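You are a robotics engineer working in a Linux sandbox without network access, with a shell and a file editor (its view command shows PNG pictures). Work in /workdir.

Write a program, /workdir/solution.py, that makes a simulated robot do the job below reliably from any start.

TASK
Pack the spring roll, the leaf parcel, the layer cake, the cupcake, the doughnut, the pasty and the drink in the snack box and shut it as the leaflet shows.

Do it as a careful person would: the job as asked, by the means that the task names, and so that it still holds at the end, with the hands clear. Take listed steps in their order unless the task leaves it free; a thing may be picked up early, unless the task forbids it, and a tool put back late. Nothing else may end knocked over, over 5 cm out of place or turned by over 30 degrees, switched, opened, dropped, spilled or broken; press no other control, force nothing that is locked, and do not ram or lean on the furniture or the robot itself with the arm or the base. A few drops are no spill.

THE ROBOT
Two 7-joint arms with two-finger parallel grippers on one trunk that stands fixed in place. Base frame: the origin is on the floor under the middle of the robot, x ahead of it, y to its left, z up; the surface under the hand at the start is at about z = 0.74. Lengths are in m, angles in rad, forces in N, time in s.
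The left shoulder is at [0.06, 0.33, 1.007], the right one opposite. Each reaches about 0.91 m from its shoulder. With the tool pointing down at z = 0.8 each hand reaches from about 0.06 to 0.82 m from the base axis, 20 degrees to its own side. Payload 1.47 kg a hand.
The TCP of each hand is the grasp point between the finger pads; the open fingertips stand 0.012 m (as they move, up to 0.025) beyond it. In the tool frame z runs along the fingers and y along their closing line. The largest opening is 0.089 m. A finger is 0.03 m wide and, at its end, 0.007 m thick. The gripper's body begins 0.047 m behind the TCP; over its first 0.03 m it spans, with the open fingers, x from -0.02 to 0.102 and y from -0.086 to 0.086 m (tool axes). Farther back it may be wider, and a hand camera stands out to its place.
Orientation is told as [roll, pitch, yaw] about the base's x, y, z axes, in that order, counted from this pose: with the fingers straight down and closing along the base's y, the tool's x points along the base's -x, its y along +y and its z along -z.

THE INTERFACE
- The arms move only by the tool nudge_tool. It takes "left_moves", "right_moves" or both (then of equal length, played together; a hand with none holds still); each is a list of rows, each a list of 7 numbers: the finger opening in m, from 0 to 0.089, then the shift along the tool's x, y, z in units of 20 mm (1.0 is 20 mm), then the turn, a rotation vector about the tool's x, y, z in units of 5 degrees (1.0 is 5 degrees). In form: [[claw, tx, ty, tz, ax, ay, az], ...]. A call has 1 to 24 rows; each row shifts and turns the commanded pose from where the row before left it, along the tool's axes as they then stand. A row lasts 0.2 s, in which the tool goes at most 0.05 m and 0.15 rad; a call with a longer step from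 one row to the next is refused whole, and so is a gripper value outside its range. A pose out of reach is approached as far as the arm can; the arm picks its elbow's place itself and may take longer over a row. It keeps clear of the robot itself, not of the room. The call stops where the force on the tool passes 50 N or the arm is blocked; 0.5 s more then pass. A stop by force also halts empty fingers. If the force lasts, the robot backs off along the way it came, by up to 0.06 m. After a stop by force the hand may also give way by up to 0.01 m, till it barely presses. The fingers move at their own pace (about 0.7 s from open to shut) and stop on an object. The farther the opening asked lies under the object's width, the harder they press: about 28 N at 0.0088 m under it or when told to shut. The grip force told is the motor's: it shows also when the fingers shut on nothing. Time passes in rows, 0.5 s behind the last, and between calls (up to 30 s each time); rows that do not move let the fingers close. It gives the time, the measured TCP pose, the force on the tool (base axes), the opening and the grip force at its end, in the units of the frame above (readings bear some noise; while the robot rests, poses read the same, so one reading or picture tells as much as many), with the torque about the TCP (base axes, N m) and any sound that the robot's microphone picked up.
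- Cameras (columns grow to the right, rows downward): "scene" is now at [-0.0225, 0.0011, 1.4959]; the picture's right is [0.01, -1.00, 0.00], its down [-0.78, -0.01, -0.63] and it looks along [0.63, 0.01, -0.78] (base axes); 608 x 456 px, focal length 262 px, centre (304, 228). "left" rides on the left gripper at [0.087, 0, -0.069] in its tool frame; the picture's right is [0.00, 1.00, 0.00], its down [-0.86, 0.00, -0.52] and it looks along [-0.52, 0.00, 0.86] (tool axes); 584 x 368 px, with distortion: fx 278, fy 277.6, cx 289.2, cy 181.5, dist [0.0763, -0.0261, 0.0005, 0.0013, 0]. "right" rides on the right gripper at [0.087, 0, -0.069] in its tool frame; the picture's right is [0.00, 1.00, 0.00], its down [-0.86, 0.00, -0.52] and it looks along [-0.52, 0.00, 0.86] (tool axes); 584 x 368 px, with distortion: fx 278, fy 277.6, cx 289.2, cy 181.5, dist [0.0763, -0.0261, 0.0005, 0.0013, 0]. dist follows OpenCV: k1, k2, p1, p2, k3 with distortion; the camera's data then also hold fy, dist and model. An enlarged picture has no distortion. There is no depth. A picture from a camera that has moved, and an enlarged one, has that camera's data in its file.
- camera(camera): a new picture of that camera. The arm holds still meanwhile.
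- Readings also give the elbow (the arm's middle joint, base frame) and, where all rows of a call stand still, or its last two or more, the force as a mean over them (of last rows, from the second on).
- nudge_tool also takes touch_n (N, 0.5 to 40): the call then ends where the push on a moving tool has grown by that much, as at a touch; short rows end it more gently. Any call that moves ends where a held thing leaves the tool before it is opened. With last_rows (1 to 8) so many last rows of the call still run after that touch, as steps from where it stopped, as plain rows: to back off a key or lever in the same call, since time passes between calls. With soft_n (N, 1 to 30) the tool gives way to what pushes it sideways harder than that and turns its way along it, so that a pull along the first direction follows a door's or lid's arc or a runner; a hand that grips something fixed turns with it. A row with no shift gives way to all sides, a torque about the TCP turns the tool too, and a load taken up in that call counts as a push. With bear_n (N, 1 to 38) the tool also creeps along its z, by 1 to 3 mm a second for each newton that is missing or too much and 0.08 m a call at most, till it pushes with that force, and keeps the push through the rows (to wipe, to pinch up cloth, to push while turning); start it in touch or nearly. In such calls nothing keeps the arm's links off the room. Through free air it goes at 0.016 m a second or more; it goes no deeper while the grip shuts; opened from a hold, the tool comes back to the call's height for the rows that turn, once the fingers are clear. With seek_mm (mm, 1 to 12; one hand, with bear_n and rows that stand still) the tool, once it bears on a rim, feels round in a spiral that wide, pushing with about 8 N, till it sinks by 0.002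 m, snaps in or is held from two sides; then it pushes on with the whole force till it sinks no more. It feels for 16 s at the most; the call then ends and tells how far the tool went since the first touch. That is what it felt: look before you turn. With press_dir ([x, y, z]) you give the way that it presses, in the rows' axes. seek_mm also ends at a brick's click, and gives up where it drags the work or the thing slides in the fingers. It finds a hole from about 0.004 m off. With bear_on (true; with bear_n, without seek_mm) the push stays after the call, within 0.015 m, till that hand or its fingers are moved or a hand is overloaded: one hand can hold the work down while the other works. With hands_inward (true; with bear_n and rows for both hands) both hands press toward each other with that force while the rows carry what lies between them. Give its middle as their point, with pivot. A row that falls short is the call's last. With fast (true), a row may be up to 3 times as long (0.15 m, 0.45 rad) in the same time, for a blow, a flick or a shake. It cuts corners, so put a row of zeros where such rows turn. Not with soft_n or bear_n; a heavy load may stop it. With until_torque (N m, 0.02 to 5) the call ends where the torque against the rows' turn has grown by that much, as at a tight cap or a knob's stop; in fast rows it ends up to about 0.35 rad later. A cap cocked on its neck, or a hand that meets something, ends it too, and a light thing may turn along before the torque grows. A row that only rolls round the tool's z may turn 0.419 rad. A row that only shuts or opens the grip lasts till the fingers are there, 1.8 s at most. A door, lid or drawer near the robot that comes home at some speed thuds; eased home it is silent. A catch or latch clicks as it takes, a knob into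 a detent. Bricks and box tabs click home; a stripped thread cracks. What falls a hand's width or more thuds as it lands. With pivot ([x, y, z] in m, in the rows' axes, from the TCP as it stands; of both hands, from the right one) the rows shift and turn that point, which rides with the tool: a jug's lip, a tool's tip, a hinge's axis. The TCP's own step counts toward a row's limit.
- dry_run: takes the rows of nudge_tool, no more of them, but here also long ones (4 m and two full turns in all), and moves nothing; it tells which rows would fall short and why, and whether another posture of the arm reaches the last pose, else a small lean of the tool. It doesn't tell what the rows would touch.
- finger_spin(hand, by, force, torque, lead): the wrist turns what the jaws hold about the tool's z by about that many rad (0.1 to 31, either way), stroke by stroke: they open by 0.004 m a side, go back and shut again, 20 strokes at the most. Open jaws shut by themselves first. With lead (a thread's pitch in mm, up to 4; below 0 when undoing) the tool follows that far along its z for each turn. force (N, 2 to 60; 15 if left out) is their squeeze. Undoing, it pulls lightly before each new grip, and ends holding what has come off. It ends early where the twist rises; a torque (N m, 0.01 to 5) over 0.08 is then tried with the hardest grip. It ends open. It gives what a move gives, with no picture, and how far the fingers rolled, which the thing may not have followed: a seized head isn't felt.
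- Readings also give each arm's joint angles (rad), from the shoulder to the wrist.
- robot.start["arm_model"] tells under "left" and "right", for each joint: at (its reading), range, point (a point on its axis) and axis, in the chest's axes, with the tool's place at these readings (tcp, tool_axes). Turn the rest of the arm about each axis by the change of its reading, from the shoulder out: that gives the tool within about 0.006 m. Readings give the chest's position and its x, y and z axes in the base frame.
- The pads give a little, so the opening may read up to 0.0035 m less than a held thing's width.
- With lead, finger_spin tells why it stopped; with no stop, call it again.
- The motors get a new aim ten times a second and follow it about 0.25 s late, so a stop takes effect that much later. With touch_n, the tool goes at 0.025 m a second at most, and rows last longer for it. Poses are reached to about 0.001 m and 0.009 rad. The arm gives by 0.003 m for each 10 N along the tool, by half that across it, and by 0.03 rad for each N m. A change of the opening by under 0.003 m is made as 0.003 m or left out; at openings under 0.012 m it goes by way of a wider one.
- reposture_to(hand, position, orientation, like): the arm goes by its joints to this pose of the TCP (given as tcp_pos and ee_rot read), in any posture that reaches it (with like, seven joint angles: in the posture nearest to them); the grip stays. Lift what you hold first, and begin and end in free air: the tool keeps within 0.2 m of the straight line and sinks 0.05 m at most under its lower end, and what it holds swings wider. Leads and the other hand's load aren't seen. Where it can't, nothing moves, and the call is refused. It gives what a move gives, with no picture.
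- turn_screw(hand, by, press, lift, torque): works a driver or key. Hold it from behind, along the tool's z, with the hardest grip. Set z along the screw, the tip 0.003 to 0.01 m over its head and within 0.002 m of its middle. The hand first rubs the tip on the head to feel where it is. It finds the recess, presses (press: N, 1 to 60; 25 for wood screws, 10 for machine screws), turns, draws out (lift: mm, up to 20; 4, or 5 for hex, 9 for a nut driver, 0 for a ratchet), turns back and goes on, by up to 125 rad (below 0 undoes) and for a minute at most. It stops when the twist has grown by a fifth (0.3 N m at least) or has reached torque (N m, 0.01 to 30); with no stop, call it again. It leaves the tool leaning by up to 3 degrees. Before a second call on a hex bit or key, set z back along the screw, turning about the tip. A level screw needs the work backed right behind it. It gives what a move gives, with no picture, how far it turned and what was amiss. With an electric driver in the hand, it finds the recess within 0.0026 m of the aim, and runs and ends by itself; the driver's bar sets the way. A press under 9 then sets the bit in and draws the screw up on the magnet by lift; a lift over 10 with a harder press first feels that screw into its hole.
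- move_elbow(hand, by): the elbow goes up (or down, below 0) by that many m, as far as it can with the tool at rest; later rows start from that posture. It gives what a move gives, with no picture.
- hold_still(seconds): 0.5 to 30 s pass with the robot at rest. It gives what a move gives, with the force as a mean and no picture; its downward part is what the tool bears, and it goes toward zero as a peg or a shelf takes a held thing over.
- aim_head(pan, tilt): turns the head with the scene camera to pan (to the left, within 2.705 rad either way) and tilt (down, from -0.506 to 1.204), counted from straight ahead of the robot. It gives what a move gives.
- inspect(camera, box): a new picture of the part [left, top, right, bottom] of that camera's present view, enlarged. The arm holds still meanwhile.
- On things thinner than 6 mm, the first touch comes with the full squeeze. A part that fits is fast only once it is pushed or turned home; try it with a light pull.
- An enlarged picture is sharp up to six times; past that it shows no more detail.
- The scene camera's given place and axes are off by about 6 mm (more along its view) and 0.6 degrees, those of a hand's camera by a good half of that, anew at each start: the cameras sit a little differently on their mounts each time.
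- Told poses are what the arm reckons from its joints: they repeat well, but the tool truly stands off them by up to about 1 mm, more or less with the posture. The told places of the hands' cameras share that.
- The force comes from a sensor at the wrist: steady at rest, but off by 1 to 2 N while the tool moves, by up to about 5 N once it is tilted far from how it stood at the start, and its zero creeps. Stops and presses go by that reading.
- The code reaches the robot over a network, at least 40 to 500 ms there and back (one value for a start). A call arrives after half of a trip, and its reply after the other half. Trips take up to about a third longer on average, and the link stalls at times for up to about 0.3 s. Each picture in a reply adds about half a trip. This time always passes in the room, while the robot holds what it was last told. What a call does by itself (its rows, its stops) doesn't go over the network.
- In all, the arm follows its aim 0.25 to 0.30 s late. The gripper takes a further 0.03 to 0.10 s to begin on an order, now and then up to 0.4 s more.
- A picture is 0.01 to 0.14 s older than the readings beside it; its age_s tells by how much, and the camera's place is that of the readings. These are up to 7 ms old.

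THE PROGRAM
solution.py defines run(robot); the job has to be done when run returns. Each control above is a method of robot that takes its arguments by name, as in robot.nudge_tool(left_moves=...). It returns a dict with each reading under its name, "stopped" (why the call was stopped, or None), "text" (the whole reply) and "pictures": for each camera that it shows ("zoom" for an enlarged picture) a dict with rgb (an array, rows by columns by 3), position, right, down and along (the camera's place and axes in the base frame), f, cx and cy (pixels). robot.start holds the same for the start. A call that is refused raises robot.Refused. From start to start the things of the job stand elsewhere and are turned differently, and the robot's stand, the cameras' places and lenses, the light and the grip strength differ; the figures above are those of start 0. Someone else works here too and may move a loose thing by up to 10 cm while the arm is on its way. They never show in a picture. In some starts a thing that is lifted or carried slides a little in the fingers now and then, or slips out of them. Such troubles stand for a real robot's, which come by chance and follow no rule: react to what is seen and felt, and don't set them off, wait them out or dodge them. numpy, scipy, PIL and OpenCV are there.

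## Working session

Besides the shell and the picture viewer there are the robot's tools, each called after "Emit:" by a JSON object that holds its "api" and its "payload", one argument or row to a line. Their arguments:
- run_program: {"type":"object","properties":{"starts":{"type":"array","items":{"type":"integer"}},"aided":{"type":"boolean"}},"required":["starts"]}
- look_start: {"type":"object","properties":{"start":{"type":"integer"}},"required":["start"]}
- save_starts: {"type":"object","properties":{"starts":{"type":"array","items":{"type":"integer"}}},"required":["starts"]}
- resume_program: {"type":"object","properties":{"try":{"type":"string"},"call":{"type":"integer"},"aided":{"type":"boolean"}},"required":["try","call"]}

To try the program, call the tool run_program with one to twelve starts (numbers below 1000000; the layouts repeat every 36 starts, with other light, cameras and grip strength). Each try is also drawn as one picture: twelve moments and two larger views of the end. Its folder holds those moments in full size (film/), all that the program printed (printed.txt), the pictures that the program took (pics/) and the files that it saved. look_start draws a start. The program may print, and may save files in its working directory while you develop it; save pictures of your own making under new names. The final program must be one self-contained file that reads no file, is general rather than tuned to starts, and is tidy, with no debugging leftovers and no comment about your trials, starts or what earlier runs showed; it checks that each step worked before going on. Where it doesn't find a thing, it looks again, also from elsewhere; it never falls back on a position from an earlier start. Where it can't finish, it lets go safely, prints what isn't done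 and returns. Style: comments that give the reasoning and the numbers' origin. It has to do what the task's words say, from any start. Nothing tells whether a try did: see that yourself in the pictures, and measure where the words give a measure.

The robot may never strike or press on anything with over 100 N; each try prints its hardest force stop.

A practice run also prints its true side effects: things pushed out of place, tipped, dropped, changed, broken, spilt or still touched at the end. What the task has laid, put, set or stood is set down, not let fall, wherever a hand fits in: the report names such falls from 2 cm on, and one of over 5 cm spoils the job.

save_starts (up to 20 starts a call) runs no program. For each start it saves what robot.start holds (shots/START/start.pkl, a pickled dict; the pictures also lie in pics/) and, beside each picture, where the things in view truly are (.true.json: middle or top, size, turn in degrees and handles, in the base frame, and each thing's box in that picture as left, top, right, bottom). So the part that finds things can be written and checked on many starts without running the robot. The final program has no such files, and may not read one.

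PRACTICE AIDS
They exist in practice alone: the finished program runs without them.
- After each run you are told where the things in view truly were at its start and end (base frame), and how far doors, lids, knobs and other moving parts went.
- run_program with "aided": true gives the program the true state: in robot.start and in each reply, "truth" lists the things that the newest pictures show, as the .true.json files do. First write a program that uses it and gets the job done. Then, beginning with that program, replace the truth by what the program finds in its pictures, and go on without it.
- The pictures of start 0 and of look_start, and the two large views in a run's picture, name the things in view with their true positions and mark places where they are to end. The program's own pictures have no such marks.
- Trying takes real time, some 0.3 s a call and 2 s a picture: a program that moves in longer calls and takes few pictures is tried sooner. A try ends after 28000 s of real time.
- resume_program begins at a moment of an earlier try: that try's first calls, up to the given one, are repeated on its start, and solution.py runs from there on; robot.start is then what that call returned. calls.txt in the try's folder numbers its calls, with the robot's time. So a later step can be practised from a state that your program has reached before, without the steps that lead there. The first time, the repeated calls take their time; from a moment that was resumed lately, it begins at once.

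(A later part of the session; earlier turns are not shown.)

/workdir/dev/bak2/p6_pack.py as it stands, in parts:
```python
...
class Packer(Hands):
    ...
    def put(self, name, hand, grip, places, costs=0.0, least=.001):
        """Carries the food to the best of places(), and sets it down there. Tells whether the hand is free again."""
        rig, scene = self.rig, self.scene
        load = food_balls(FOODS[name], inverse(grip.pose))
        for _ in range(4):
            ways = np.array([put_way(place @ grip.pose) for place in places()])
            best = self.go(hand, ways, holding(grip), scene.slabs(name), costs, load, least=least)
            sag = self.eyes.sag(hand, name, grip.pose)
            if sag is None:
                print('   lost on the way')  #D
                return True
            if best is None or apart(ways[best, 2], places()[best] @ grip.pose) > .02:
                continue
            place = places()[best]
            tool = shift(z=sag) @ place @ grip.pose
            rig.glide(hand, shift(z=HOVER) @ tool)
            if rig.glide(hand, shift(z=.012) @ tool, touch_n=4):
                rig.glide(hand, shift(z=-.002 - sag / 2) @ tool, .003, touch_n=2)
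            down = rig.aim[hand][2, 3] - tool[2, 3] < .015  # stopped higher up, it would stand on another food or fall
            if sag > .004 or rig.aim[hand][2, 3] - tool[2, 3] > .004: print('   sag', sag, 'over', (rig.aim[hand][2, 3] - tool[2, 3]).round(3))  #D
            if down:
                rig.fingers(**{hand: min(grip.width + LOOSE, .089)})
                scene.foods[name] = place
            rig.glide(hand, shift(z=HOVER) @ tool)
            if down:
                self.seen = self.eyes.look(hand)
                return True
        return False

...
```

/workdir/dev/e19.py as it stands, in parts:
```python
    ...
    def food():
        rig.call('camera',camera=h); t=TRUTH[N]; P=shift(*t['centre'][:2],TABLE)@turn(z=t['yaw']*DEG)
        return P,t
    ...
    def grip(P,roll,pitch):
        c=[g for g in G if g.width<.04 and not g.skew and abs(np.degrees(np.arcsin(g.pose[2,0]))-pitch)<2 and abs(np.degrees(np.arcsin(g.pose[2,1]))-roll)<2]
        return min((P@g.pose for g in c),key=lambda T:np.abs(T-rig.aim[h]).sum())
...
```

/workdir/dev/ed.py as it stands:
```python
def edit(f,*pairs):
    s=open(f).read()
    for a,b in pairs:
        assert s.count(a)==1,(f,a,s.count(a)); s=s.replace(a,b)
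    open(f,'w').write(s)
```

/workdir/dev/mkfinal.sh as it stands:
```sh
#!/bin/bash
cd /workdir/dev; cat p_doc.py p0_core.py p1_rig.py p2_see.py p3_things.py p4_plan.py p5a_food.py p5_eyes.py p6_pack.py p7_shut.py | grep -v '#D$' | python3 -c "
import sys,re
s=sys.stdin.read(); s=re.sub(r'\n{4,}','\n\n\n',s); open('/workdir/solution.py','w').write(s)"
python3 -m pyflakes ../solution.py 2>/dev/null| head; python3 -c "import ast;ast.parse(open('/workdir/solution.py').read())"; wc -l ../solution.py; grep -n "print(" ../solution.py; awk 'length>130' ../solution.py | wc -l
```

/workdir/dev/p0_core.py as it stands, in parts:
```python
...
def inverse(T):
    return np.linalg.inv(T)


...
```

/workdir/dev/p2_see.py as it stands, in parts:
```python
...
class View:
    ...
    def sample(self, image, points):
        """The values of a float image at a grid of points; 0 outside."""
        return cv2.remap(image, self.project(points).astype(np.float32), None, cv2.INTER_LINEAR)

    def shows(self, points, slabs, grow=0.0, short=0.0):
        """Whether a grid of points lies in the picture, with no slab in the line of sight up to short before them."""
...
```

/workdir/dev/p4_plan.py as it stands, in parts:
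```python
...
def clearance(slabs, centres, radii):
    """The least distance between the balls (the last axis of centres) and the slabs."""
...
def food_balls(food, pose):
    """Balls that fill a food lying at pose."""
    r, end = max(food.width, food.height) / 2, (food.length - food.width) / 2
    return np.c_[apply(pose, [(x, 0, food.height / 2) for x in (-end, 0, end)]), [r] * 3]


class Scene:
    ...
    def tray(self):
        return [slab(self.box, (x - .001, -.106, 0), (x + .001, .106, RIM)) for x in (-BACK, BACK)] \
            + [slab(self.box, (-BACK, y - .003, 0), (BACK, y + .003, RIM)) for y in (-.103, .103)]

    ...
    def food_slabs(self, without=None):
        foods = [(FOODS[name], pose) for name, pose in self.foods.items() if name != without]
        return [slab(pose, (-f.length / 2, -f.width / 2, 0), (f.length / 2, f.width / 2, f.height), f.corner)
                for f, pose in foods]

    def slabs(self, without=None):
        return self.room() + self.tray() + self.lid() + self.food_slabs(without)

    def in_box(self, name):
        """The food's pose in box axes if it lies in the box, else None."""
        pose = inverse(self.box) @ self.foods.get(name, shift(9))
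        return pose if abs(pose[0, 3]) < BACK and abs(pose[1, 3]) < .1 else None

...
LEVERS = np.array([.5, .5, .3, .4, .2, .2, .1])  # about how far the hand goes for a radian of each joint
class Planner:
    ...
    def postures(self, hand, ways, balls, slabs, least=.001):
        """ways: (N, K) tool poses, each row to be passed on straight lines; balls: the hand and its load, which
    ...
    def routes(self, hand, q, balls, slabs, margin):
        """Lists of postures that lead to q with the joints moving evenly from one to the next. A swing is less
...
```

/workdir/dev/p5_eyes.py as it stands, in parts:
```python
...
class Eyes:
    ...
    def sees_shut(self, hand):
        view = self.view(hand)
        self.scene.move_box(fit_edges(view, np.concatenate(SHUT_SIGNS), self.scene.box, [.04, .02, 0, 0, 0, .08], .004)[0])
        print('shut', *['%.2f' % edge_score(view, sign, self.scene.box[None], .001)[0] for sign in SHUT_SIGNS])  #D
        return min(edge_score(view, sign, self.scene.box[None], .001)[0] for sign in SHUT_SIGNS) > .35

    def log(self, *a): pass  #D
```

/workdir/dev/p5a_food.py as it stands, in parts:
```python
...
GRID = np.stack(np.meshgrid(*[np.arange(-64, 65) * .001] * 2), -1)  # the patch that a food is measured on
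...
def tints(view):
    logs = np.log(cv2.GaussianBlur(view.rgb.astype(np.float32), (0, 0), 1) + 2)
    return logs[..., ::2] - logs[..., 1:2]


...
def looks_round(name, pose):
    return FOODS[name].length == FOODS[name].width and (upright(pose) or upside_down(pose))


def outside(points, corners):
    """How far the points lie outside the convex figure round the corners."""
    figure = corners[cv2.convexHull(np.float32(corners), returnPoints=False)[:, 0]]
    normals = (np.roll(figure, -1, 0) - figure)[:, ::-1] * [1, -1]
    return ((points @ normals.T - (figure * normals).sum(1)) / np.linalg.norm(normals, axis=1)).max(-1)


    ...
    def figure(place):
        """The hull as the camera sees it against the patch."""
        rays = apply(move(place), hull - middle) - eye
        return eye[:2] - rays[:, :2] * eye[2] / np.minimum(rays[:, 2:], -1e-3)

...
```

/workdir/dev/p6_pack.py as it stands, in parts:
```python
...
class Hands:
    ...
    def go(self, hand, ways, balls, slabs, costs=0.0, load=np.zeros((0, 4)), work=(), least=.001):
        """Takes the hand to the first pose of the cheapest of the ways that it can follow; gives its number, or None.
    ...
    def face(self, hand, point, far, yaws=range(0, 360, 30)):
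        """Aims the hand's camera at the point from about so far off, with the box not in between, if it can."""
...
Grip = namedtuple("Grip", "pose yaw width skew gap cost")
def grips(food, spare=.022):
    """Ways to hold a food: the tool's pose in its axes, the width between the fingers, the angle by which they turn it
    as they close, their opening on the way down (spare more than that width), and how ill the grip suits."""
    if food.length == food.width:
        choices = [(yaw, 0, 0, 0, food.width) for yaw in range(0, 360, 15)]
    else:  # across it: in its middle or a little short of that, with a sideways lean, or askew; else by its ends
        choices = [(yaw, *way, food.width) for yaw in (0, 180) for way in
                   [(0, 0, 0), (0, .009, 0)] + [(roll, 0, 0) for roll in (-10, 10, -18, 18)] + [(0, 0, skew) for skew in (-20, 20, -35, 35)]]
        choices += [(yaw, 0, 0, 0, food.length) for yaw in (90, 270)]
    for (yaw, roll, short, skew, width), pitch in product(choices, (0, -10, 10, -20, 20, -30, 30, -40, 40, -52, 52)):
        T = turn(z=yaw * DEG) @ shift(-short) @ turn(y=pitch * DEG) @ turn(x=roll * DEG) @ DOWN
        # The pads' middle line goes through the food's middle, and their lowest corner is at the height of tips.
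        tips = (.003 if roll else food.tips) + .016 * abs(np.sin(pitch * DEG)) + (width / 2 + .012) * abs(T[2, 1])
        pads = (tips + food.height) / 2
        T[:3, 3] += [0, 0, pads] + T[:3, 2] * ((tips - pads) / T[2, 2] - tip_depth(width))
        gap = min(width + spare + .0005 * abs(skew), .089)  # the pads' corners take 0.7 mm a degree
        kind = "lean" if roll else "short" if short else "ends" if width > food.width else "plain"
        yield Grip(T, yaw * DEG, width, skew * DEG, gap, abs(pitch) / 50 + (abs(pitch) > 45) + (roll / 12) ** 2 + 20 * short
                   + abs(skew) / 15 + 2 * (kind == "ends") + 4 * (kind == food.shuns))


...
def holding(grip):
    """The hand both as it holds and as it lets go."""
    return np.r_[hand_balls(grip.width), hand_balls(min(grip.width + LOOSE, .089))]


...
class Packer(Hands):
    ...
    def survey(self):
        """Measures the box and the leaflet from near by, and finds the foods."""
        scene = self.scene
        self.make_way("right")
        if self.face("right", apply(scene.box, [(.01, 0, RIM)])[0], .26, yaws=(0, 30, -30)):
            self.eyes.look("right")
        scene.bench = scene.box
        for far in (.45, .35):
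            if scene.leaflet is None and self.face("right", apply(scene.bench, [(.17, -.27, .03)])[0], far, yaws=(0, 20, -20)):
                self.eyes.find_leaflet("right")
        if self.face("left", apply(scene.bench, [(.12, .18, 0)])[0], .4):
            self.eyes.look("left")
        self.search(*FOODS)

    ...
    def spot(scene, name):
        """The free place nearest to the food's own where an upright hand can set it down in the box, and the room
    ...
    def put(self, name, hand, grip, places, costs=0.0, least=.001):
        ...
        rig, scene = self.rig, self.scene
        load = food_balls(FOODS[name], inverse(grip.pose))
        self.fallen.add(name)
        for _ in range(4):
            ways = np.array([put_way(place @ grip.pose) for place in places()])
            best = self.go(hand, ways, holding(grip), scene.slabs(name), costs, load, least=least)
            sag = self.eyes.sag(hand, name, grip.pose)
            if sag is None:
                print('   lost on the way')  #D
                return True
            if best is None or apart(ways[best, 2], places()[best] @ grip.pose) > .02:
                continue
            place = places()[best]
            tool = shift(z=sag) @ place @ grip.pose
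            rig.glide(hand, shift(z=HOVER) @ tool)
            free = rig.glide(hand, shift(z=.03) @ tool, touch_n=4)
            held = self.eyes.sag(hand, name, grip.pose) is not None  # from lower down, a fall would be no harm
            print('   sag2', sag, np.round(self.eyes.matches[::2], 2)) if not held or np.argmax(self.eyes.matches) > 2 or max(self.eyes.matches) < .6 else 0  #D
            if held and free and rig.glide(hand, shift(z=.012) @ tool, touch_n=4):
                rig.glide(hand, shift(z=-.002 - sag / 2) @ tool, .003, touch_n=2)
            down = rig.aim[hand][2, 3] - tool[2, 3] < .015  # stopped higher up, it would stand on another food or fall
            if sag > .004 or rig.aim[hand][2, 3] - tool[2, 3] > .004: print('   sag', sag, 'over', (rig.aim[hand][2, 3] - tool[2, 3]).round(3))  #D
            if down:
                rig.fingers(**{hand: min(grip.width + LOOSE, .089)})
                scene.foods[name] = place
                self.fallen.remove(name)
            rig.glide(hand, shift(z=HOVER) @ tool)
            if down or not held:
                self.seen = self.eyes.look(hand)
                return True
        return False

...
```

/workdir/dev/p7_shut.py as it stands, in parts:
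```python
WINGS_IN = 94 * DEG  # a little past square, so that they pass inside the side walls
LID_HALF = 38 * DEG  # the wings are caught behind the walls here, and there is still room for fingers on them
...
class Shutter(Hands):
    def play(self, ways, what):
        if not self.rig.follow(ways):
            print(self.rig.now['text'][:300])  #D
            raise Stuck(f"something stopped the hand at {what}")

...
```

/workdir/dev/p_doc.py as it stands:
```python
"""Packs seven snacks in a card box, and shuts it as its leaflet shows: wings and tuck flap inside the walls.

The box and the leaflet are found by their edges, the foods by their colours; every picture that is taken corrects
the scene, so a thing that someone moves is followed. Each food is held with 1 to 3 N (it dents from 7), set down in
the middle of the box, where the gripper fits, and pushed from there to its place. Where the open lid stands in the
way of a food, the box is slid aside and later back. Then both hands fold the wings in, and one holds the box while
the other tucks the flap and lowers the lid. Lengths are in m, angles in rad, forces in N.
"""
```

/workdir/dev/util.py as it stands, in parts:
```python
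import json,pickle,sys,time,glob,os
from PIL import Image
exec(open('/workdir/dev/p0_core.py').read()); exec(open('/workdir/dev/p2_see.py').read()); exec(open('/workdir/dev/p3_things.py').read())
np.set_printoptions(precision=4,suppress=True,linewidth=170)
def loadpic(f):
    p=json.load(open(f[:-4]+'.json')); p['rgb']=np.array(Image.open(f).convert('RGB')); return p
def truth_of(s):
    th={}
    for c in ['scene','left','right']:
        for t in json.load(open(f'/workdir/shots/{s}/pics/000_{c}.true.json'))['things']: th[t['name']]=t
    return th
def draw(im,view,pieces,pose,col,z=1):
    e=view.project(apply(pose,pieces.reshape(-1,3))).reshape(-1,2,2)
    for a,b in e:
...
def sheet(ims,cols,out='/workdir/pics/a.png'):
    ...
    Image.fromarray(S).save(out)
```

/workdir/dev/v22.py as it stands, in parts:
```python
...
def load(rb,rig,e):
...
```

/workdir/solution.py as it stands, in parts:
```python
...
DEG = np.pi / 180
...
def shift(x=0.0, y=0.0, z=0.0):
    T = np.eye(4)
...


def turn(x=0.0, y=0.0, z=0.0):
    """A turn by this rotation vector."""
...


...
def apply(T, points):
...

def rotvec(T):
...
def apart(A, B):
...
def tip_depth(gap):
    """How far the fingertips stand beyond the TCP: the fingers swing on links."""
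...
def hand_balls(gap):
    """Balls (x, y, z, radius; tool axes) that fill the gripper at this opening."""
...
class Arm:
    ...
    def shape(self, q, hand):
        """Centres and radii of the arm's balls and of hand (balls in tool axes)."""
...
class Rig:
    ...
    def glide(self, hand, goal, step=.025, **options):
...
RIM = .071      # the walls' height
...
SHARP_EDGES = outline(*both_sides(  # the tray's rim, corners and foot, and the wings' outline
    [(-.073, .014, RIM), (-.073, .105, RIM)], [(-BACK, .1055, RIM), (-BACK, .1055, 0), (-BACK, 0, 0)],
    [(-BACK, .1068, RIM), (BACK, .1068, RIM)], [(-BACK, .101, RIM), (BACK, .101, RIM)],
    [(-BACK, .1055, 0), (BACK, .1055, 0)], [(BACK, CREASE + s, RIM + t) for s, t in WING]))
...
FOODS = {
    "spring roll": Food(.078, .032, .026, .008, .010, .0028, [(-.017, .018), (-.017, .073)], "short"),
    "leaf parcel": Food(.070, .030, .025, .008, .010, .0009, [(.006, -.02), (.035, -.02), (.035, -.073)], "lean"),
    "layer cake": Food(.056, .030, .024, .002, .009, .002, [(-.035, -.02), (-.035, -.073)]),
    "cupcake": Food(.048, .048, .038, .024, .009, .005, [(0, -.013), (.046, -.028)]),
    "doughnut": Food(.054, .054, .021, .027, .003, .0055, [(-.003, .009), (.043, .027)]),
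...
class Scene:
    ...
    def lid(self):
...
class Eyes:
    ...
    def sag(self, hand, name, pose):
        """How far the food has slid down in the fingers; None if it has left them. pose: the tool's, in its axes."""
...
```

View /workdir/pics/a.png

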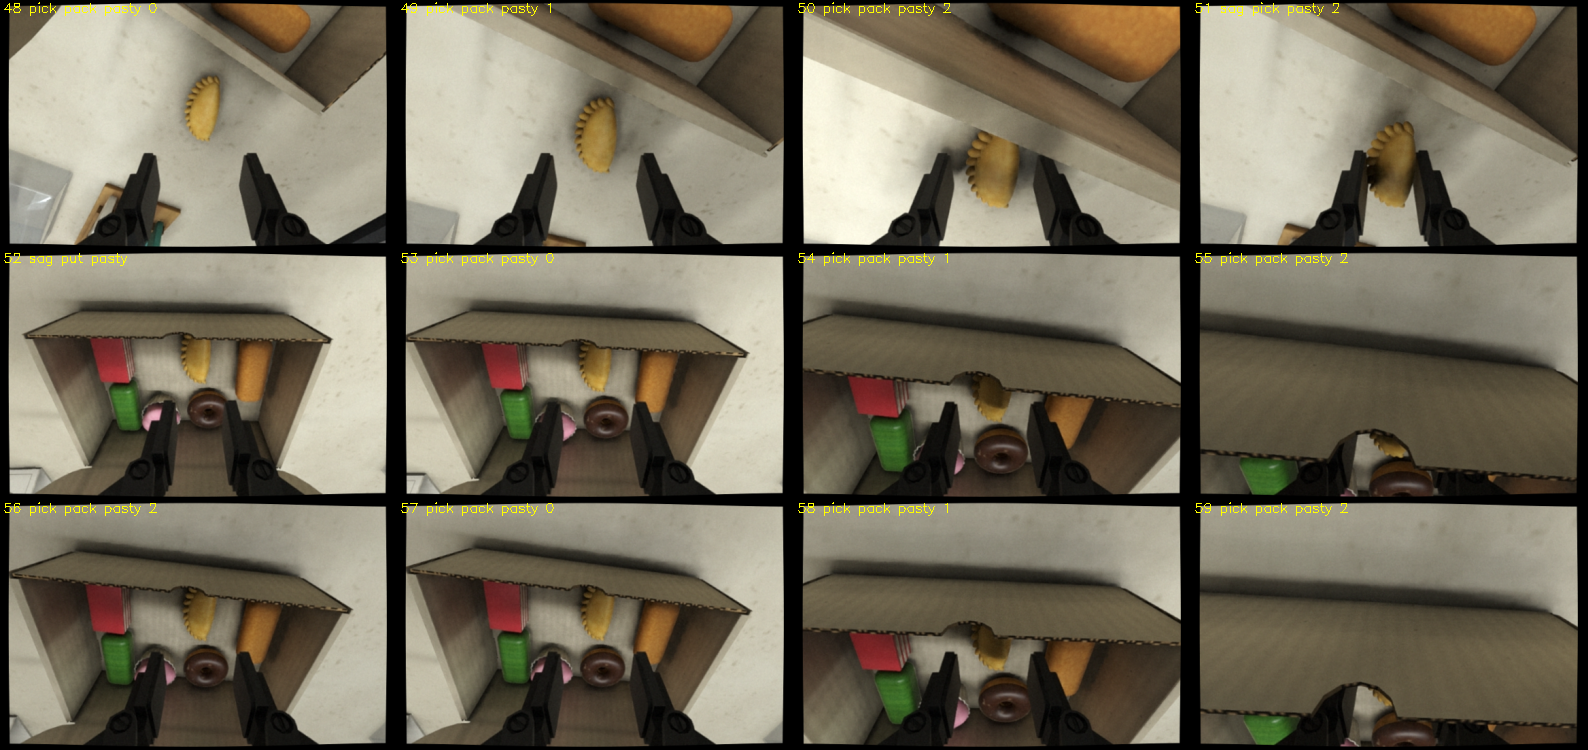

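```bash
cd /workdir/dev; cat > t27.py <<'E'
from util import *
rows=[]
for d in sorted(glob.glob('/workdir/runs/0[3-9]*')):
    r=os.path.basename(d)
    if not os.path.exists(d+'/log.pkl') or int(r[:3])<36: continue
    E=pickle.load(open(d+'/log.pkl','rb'))
    for a,b in zip(E,E[1:]):
        if a['tag'].startswith('sag pick') and b['tag'].startswith('sag put'):
            n=next(k for k in ('spring roll','leaf parcel','layer cake','cupcake','doughnut','pasty','drink') if k in a['tag']); h=a['camera']
            if n not in a['truth'] or n not in b['truth']: continue
            p=[(inverse(e['aim'][h])@np.r_[e['truth'][n]['centre'],1])[:3] for e in (a,b)]
            fresh=n in b['seen']
            rows.append((r,n,a['now'][h+'_finger_force'],b['now'][h+'_finger_force'],a['gap'][h]*1e3,a['now'][h+'_width']*1e3,np.linalg.norm(p[1]-p[0])*1e3 if fresh else 999,np.degrees(np.arccos(-a['aim'][h][2,2])),b['now']['t'],b['truth'][n]['centre'],b['aim'][h][:3,3].round(3)))
for n in ('spring roll','leaf parcel','layer cake','cupcake','doughnut','pasty','drink'):
    R=[x for x in rows if x[1]==n]; f=np.array([x[2] for x in R]); s=np.array([x[6] for x in R])
    print(n,len(R),'force pct 5/25/50/75/95',np.percentile(f,[5,25,50,75,95]).round(1),'lost',(s>30).sum(),'slid',((s>3.5)&(s<=30)).sum())
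    for x in R:
        if x[6]>3.5: print('    %s f %.1f->%.1f gap %.1f w %.1f moved %.0f lean %.0f t%.0f'%(x[0],*x[2:9]),x[9] if x[6]>30 else '',x[10] if x[6]>30 else '')
E
python3 t27.py
```

```text
spring roll 71 force pct 5/25/50/75/95 [0.6 1.3 1.7 2.2 3.3] lost 2 slid 7
    036_start40 f 1.5->2.2 gap 28.5 w 28.8 moved 5 lean 0 t60  
    044_start52 f 3.1->0.1 gap 28.5 w 28.0 moved 107 lean 0 t150 [0.349, 0.06, 0.755] [0.378 0.021 0.872]
    054_start71 f 0.8->0.6 gap 28.5 w 29.3 moved 4 lean 0 t99  
    059_start72 f 1.6->0.1 gap 28.5 w 28.7 moved 999 lean 10 t112 [0.316, 0.167, 0.754] [0.448 0.106 0.874]
    059_start75 f 1.7->2.1 gap 28.5 w 28.9 moved 5 lean 0 t59  
    067_start77 f 1.0->1.8 gap 29.2 w 29.6 moved 4 lean 0 t53  
    068_start84 f 1.4->1.5 gap 29.2 w 29.6 moved 4 lean 0 t154  
    069_start87 f 1.4->1.2 gap 29.2 w 29.7 moved 5 lean 0 t94  
    069_start89 f 1.3->0.9 gap 29.2 w 29.5 moved 4 lean 0 t132  
leaf parcel 67 force pct 5/25/50/75/95 [0.6 1.  1.2 1.5 1.9] lost 0 slid 0
layer cake 77 force pct 5/25/50/75/95 [0.4 0.7 1.  1.3 2.2] lost 2 slid 3
    044_start52 f 1.0->1.5 gap 28.5 w 28.8 moved 4 lean 0 t263  
    052_start54 f 1.4->0.0 gap 28.5 w 28.9 moved 204 lean 0 t196 [0.466, -0.231, 0.752] [ 0.523 -0.06   0.871]
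    054_start68 f 1.2->0.0 gap 28.0 w 28.8 moved 136 lean 0 t319 [0.479, -0.034, 0.752] [ 0.569 -0.066  0.871]
    059_start73 f 0.7->1.2 gap 28.0 w 28.0 moved 5 lean 0 t249  
    059_start75 f 1.3->0.3 gap 28.0 w 28.5 moved 6 lean 0 t231  
cupcake 83 force pct 5/25/50/75/95 [1.1 1.4 1.7 1.9 2.8] lost 2 slid 1
    059_start77 f 1.3->0.0 gap 43.0 w 44.0 moved 95 lean 0 t297 [0.469, 0.024, 0.761] [0.476 0.037 0.869]
    069_start88 f 1.2->0.0 gap 43.0 w 44.1 moved 999 lean 0 t348 [0.562, 0.127, 0.759] [0.399 0.033 0.869]
    069_start88 f 1.3->1.6 gap 43.0 w 44.1 moved 5 lean 10 t438  
doughnut 81 force pct 5/25/50/75/95 [0.9 1.2 1.5 2.  2.6] lost 1 slid 2
    044_start50 f 1.8->1.5 gap 49.5 w 48.8 moved 5 lean 0 t402  
    052_start54 f 1.4->1.0 gap 49.5 w 49.1 moved 6 lean 0 t383  
    069_start88 f 1.2->0.0 gap 48.5 w 49.2 moved 189 lean 20 t494 [0.775, 0.104, 0.751] [0.623 0.055 0.864]
pasty 80 force pct 5/25/50/75/95 [0.6 1.4 2.  2.6 3.8] lost 2 slid 0
    068_start84 f 1.8->0.1 gap 30.6 w 31.4 moved 157 lean 10 t556 [0.429, 0.207, 0.75] [0.479 0.1   0.87 ]
    069_start81 f 0.9->0.1 gap 30.6 w 30.8 moved 95 lean 0 t420 [0.525, 0.102, 0.752] [0.529 0.105 0.868]
drink 75 force pct 5/25/50/75/95 [ 4.  16.6 17.4 17.8 18.2] lost 1 slid 6
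    052_start56 f 16.8->17.7 gap 52.0 w 54.4 moved 4 lean 0 t478  
    054_start65 f 18.1->18.0 gap 52.0 w 54.0 moved 7 lean 0 t513  
    059_start74 f 3.7->3.1 gap 52.0 w 54.4 moved 7 lean 0 t491  
    059_start75 f 17.8->17.7 gap 52.0 w 54.2 moved 7 lean 0 t440  
    067_start77 f 17.8->18.8 gap 52.0 w 54.0 moved 6 lean 10 t676  
    068_start80 f 17.9->18.0 gap 52.0 w 54.0 moved 5 lean 0 t480  
    068_start85 f 16.8->0.0 gap 52.0 w 54.2 moved 194 lean 0 t445 [0.512, 0.097, 0.76] [ 0.529 -0.069  0.886]/workdir/dev/t27.py:13: RuntimeWarning: invalid value encountered in arccos
  rows.append((r,n,a['now'][h+'_finger_force'],b['now'][h+'_finger_force'],a['gap'][h]*1e3,a['now'][h+'_width']*1e3,np.linalg.norm(p[1]-p[0])*1e3 if fresh else 999,np.degrees(np.arccos(-a['aim'][h][2,2])),b['now']['t'],b['truth'][n]['centre'],b['aim'][h][:3,3].round(3)))
```

```bash
cd /workdir/dev; grep -n "" ../runs/069_start81/calls.txt | awk -F'[ :]' '$3>400 && $3<424' ; python3 - <<'E'
import pickle
for r,i in (('069_start81',52),('069_start81',51)):
    e=pickle.load(open(f'/workdir/runs/{r}/log.pkl','rb'))[i]; print(e['now']['text'][:600]); print()
E
ls ../runs/069_start81/film
```

```text
223:223 402.8 s nudge_tool
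224:224 403.1 s camera
225:225 405.1 s nudge_tool
226:226 406.6 s nudge_tool
227:227 407.9 s hold_still
228:228 409.1 s hold_still
229:229 410.4 s hold_still
230:230 411.1 s nudge_tool
231:231 412.5 s nudge_tool
232:232 412.8 s camera
233:233 415.4 s reposture_to
234:234 418.1 s reposture_to
235:235 420.4 s reposture_to
236:236 420.7 s camera
237:237 422.3 s hold_still
238:238 423.6 s hold_still
taken

taken

00_0s.png
01_24s.png
02_62s.png
03_89s.png
04_129s.png
05_163s.png
06_230s.png
07_286s.png
08_396s.png
09_493s.png
10_640s.png
11_701s.png
```

```bash
cd /workdir/dev; python3 - <<'E'
from ed import edit
edit('p6_pack.py',('''            free = rig.glide(hand, shift(z=.03) @ tool, touch_n=4)
            held = self.eyes.sag(hand, name, grip.pose) is not None  # from lower down, a fall would be no harm
            print('   sag2', sag, np.round(self.eyes.matches[::2], 2)) if not held or np.argmax(self.eyes.matches) > 2 or max(self.eyes.matches) < .6 else 0  #D
            if held and free and rig.glide(hand, shift(z=.012) @ tool, touch_n=4):
''','''            if rig.glide(hand, shift(z=.012) @ tool, touch_n=4):
'''),('''            if down or not held:
''','''            if down:
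'''),('''                print('   lost on the way')  #D
''','''                print(f"The {name} slipped out of the fingers and fell.")
'''))
edit('p_doc.py',('''the scene, so a thing that someone moves is followed. Each food is held with 1 to 3 N (it dents from 7), set down in
the middle of the box, where the gripper fits, and pushed from there to its place. Where the open lid stands in the
way of a food, the box is slid aside and later back. Then both hands fold the wings in, and one holds the box while
the other tucks the flap and lowers the lid. Lengths are in m, angles in rad, forces in N.''',
'''the scene, so a thing that someone moves, or that slips from the fingers, is found and taken anew. The soft foods are
held with 1 to 3 N (they dent from 7). Each is set down in the middle of the box, where the gripper fits, and pushed
from there to its place. Where the open lid stands in the way of a food, the box is slid aside and later back. Then
both hands fold the wings in, and one holds the box while the other tucks the flap and lowers the lid.
Lengths are in m, angles in rad, forces in N.'''))
E
./mkfinal.sh; awk 'length>124 {print NR": "$0}' ../solution.py; grep -n -i -E "#.*(trial|start [0-9]|earlier run|debug|TODO|tried)" ../solution.py; grep -n -E "open\(|pickle|truth|TRUTH" ../solution.py
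```

```text
1694 ../solution.py
1295:                print(f"The {name} slipped out of the fingers and fell.")
1692:        print(f"Stopped, as {trouble}. Not packed: {', '.join(left_out) or 'nothing'}. The box isn't shut.")
1694:        print("All seven are in the box, and it is shut.")
7
252:         return any(self.play({h: [(self.aim[h], float(np.clip(gap, 0, .089)))] for h, gap in gaps.items()}) for _ in range(2))
293:             self.rgb, self.frame = (cv2.undistort(image, self.K, np.array(picture["dist"])) for image in (self.rgb, self.frame))
331:             self.slopes[blur] = cv2.GaussianBlur(tensor * np.minimum(size, .15 ** 2)[..., None] ** .25 / .15 ** .5, (0, 0), blur)
594:             if not there or np.minimum(q - arm.low, arm.high - q).min() < .01 or clearance(slabs, *arm.shape(q, balls)) < least:
637:         poses[:, :3, 3] += chance.uniform([-.35, -.35, 0], [.08, .35, .35], (900, 3)) * chance.choice([.15, .5, 1], (900, 1)) ** [1, 1, .2]
660:                 routes.sort(key=lambda route: (np.linalg.norm(np.diff([before] + route, axis=0) * LEVERS, axis=1) + .1).sum())
766:     rim = colour & (cv2.erode(np.uint8(colour), None) == 0) & (cv2.erode(np.uint8(clear), np.ones((5, 5)), borderValue=0) > 0)
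777:         return np.r_[outside(GRID[rim], figure(place)), (place - start) * [.2, .2, 1 if looks_round(name, guess) else .005]] / .001
785:                     (shape & colour).sum() / max(((shape & clear) | colour).sum(), 1), (shape & clear).sum() / max(shape.sum(), 1))
809:     pieces = SHARP_EDGES[view.shows(apply(guess, SHARP_EDGES.mean(1))[None], there.tray() + there.lid() + slabs, short=.015)[0]]
823:         self.table = {camera: np.median(view.sample(tints(view), top)[view.shows(top, [])], 0) for camera, view in views.items()}
1050:                    [(0, 0, 0), (0, .009, 0)] + [(roll, 0, 0) for roll in (-10, 10, -18, 18)] + [(0, 0, skew) for skew in (-20, 20, -35, 35)]]
1071:         yield Grip(T @ shift(z=.005 - tip_depth(food.length)), yaw * DEG, food.length, 0, min(food.length + .022, .089), cost)
1119:             if scene.leaflet is None and self.face("right", apply(scene.bench, [(.17, -.27, .03)])[0], far, yaws=(0, 20, -20)):
1184:                 for (q, cost, grip), end, put in zip(some, *self.plan.postures(hand, ways, holding(some[0][2]), slabs, room - .002)):
1195:         loose = {other: food_balls(FOODS[other], pose) for other, pose in scene.foods.items() if scene.in_box(other) is None}
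1224:             if self.go(option.hand, way, hand_balls(gap), self.scene.slabs(name), work=self.scene.food_slabs(), least=self.least) is not None:
1251:             if not (seen or dazzled) or apart(before, food) > leeway or np.linalg.norm(rotvec(inverse(before) @ food)) > 20 * leeway:
1342:         choices = [(about, share * lean, lean, 0) for about, share, lean in product((0, 180), (0, 1), (0, 7, 12, 17, 28, 32))]
1348:             if abs(np.sin(yaw)) > .7:  # in the box's front the hand only fits with a finger's back ahead, rolled off the wall
1471:             if straight and taken == name and self.put(name, hand, grip, lambda: [self.spot(scene, name)[0] @ turn(z=-grip.yaw)],
1511: WING_STEPS = [(0, fold) for fold in np.linspace(0, WINGS_IN, 20)] + [(lid, WINGS_IN) for lid in np.linspace(0, LID_HALF, 21)]
1649:         return self.face("right", apply(self.scene.box, [(-.02, 0, RIM)])[0], .25, yaws=(0,)) and self.eyes.sees_shut("right")
```

```bash
cd /workdir/dev; python3 - <<'E'
from ed import edit
edit('p1_rig.py',('''        return any(self.play({h: [(self.aim[h], float(np.clip(gap, 0, .089)))] for h, gap in gaps.items()}) for _ in range(2))
''','''        return any(self.play({h: [(self.aim[h], float(np.clip(gap, 0, .089)))] for h, gap in gaps.items()})
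                   for _ in range(2))
'''))
edit('p2_see.py',('''            self.rgb, self.frame = (cv2.undistort(image, self.K, np.array(picture["dist"])) for image in (self.rgb, self.frame))
''','''            bend = np.array(picture["dist"])
            self.rgb, self.frame = (cv2.undistort(image, self.K, bend) for image in (self.rgb, self.frame))
'''),('''            self.slopes[blur] = cv2.GaussianBlur(tensor * np.minimum(size, .15 ** 2)[..., None] ** .25 / .15 ** .5, (0, 0), blur)
''','''            weighted = tensor * np.minimum(size, .15 ** 2)[..., None] ** .25 / .15 ** .5
            self.slopes[blur] = cv2.GaussianBlur(weighted, (0, 0), blur)
'''))
edit('p4_plan.py',('''            if not there or np.minimum(q - arm.low, arm.high - q).min() < .01 or clearance(slabs, *arm.shape(q, balls)) < least:
''','''            at_limit = np.minimum(q - arm.low, arm.high - q).min() < .01
            if not there or at_limit or clearance(slabs, *arm.shape(q, balls)) < least:
'''),('''        poses[:, :3, 3] += chance.uniform([-.35, -.35, 0], [.08, .35, .35], (900, 3)) * chance.choice([.15, .5, 1], (900, 1)) ** [1, 1, .2]
''','''        poses[:, :3, 3] += chance.uniform([-.35, -.35, 0], [.08, .35, .35], (900, 3)) \\
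            * chance.choice([.15, .5, 1], (900, 1)) ** [1, 1, .2]
'''),('''                routes.sort(key=lambda route: (np.linalg.norm(np.diff([before] + route, axis=0) * LEVERS, axis=1) + .1).sum())
''','''                routes.sort(key=lambda way: (np.linalg.norm(np.diff([before] + way, axis=0) * LEVERS, axis=1) + .1).sum())
'''))
edit('p5a_food.py',('''    rim = colour & (cv2.erode(np.uint8(colour), None) == 0) & (cv2.erode(np.uint8(clear), np.ones((5, 5)), borderValue=0) > 0)
''','''    rim = colour & (cv2.erode(np.uint8(colour), None) == 0)
    rim &= cv2.erode(np.uint8(clear), np.ones((5, 5)), borderValue=0) > 0
'''),('''        return np.r_[outside(GRID[rim], figure(place)), (place - start) * [.2, .2, 1 if looks_round(name, guess) else .005]] / .001
''','''        stay = [.2, .2, 1 if looks_round(name, guess) else .005]
        return np.r_[outside(GRID[rim], figure(place)), (place - start) * stay] / .001
'''),('''                    (shape & colour).sum() / max(((shape & clear) | colour).sum(), 1), (shape & clear).sum() / max(shape.sum(), 1))
''','''                    (shape & colour).sum() / max(((shape & clear) | colour).sum(), 1),
                    (shape & clear).sum() / max(shape.sum(), 1))
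'''))
edit('p5_eyes.py',('''    pieces = SHARP_EDGES[view.shows(apply(guess, SHARP_EDGES.mean(1))[None], there.tray() + there.lid() + slabs, short=.015)[0]]
''','''    middles = apply(guess, SHARP_EDGES.mean(1))
    pieces = SHARP_EDGES[view.shows(middles[None], there.tray() + there.lid() + slabs, short=.015)[0]]
'''),('''        self.table = {camera: np.median(view.sample(tints(view), top)[view.shows(top, [])], 0) for camera, view in views.items()}
''','''        self.table = {camera: np.median(view.sample(tints(view), top)[view.shows(top, [])], 0)
                      for camera, view in views.items()}
'''))
edit('p6_pack.py',('''        choices = [(yaw, *way, food.width) for yaw in (0, 180) for way in
                   [(0, 0, 0), (0, .009, 0)] + [(roll, 0, 0) for roll in (-10, 10, -18, 18)] + [(0, 0, skew) for skew in (-20, 20, -35, 35)]]
''','''        across = [(0, 0, 0), (0, .009, 0)] + [(roll, 0, 0) for roll in (-10, 10, -18, 18)] \\
            + [(0, 0, skew) for skew in (-20, 20, -35, 35)]
        choices = [(yaw, *way, food.width) for yaw in (0, 180) for way in across]
'''),('''        yield Grip(T @ shift(z=.005 - tip_depth(food.length)), yaw * DEG, food.length, 0, min(food.length + .022, .089), cost)
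''','''        gap = min(food.length + .022, .089)
        yield Grip(T @ shift(z=.005 - tip_depth(food.length)), yaw * DEG, food.length, 0, gap, cost)
'''),('''        for far in (.45, .35):
            if scene.leaflet is None and self.face("right", apply(scene.bench, [(.17, -.27, .03)])[0], far, yaws=(0, 20, -20)):
''','''        corner = apply(scene.bench, [(.17, -.27, .03)])[0]  # the leaflet stands behind the box, to its right
        for far in (.45, .35):
            if scene.leaflet is None and self.face("right", corner, far, yaws=(0, 20, -20)):
'''),('''                for (q, cost, grip), end, put in zip(some, *self.plan.postures(hand, ways, holding(some[0][2]), slabs, room - .002)):
''','''                puts = self.plan.postures(hand, ways, holding(some[0][2]), slabs, room - .002)
                for (q, cost, grip), end, put in zip(some, *puts):
'''),('''        loose = {other: food_balls(FOODS[other], pose) for other, pose in scene.foods.items() if scene.in_box(other) is None}
''','''        loose = {other: food_balls(FOODS[other], pose) for other, pose in scene.foods.items()
                 if scene.in_box(other) is None}
'''),('''            if self.go(option.hand, way, hand_balls(gap), self.scene.slabs(name), work=self.scene.food_slabs(), least=self.least) is not None:
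''','''            if self.go(option.hand, way, hand_balls(gap), self.scene.slabs(name),
                       work=self.scene.food_slabs(), least=self.least) is not None:
'''),('''            if not (seen or dazzled) or apart(before, food) > leeway or np.linalg.norm(rotvec(inverse(before) @ food)) > 20 * leeway:
''','''            turned = np.linalg.norm(rotvec(inverse(before) @ food))
            if not (seen or dazzled) or apart(before, food) > leeway or turned > 20 * leeway:
'''),('''        choices = [(about, share * lean, lean, 0) for about, share, lean in product((0, 180), (0, 1), (0, 7, 12, 17, 28, 32))]
''','''        choices = [(about, share * lean, lean, 0)
                   for about, share, lean in product((0, 180), (0, 1), (0, 7, 12, 17, 28, 32))]
'''),('''            if abs(np.sin(yaw)) > .7:  # in the box's front the hand only fits with a finger's back ahead, rolled off the wall
''','''            # In the box's front the hand only fits with a finger's back ahead, rolled off the wall.
            if abs(np.sin(yaw)) > .7:
'''),('''            if straight and taken == name and self.put(name, hand, grip, lambda: [self.spot(scene, name)[0] @ turn(z=-grip.yaw)],
                                                       least=self.spot(scene, name)[1] - .006):
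''','''            if straight and taken == name and self.put(
                    name, hand, grip, lambda: [self.spot(scene, name)[0] @ turn(z=-grip.yaw)],
                    least=self.spot(scene, name)[1] - .006):
'''))
edit('p7_shut.py',('''WING_STEPS = [(0, fold) for fold in np.linspace(0, WINGS_IN, 20)] + [(lid, WINGS_IN) for lid in np.linspace(0, LID_HALF, 21)]
''','''WING_STEPS = [(0, fold) for fold in np.linspace(0, WINGS_IN, 20)] \\
    + [(lid, WINGS_IN) for lid in np.linspace(0, LID_HALF, 21)]
'''),('''        return self.face("right", apply(self.scene.box, [(-.02, 0, RIM)])[0], .25, yaws=(0,)) and self.eyes.sees_shut("right")
''','''        top = apply(self.scene.box, [(-.02, 0, RIM)])[0]
        return self.face("right", top, .25, yaws=(0,)) and self.eyes.sees_shut("right")
'''))
E
./mkfinal.sh; awk 'length>124 {print NR": "$0}' ../solution.py; cp ../solution.py final_v1.py; sed -n '/    def put(/,/    def set_aside/p' ../solution.py; sed -n '/    def pack(self/,/    def clear_slots/p' ../solution.py
```

```text
1716 ../solution.py
1312:                print(f"The {name} slipped out of the fingers and fell.")
1714:        print(f"Stopped, as {trouble}. Not packed: {', '.join(left_out) or 'nothing'}. The box isn't shut.")
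1716:        print("All seven are in the box, and it is shut.")
0
    def put(self, name, hand, grip, places, costs=0.0, least=.001):
        """Carries the food to the best of places(), and sets it down there. Tells whether the hand is free again."""
        rig, scene = self.rig, self.scene
        load = food_balls(FOODS[name], inverse(grip.pose))
        self.fallen.add(name)
        for _ in range(4):
            ways = np.array([put_way(place @ grip.pose) for place in places()])
            best = self.go(hand, ways, holding(grip), scene.slabs(name), costs, load, least=least)
            sag = self.eyes.sag(hand, name, grip.pose)
            if sag is None:
                print(f"The {name} slipped out of the fingers and fell.")
                return True
            if best is None or apart(ways[best, 2], places()[best] @ grip.pose) > .02:
                continue
            place = places()[best]
            tool = shift(z=sag) @ place @ grip.pose
            rig.glide(hand, shift(z=HOVER) @ tool)
            if rig.glide(hand, shift(z=.012) @ tool, touch_n=4):
                rig.glide(hand, shift(z=-.002 - sag / 2) @ tool, .003, touch_n=2)
            down = rig.aim[hand][2, 3] - tool[2, 3] < .015  # stopped higher up, it would stand on another food or fall
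            if down:
                rig.fingers(**{hand: min(grip.width + LOOSE, .089)})
                scene.foods[name] = place
                self.fallen.remove(name)
            rig.glide(hand, shift(z=HOVER) @ tool)
            if down:
                self.seen = self.eyes.look(hand)
                return True
        return False

    def set_aside(self, name, hand, grip, keep_free=()):
    def pack(self, name):
        scene, cramped, misses = self.scene, False, 0
        self.least, self.unseen = .001, None
        for attempt in range(12):
            self.search(name)
            if name not in scene.foods:
                raise Stuck(f"the {name} can't be found")
            inside = scene.in_box(name) is not None
            self.least = min(self.least, BRUSH) if inside else self.least
            if inside and not (attempt < 8 and self.astray(name) and self.options(scene, name)):
                return self.stow(name) if len(FOODS[name].spots) > 1 else None
            for other in FOODS:
                if other != name and scene.in_box(other) is not None and self.spot(scene, name)[1] < 0:
                    self.stow(other)
            options = [] if cramped else self.options(scene, name)
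            cost = options[0].cost if options else np.inf
            room = self.room_for(name, cost, .06 if cramped else .02) if cost > 2.8 and not inside else None
            taken, keep_free = name, ()
            if room:
                place, keep_free, blocking = room
                if not blocking:
                    self.slide_box(place)
                    cramped = False
                    continue
                taken, options = blocking[0], self.options(scene, blocking[0])
            option = self.reach(taken, options[misses // 3 * 4:] or options)  # after three misses, other grips
            cramped = option is None and bool(options) and not cramped
            if option is None:  # next, with the box elsewhere, or so close by things that the hand may brush them
                self.least = max(self.least - .003, -.008)
                continue
            _, hand, grip, straight = option
            grip = self.pick(taken, hand, grip)
            if grip is None:
                misses += 1
                continue
            if straight and taken == name and self.put(
                    name, hand, grip, lambda: [self.spot(scene, name)[0] @ turn(z=-grip.yaw)],
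                    least=self.spot(scene, name)[1] - .006):
                if scene.in_box(name) is not None:
                    self.confirm([name], self.seen)
            else:
                self.set_aside(taken, hand, grip, keep_free)
        raise Stuck(f"the {name} didn't get into the box")

    def clear_slots(self):
```

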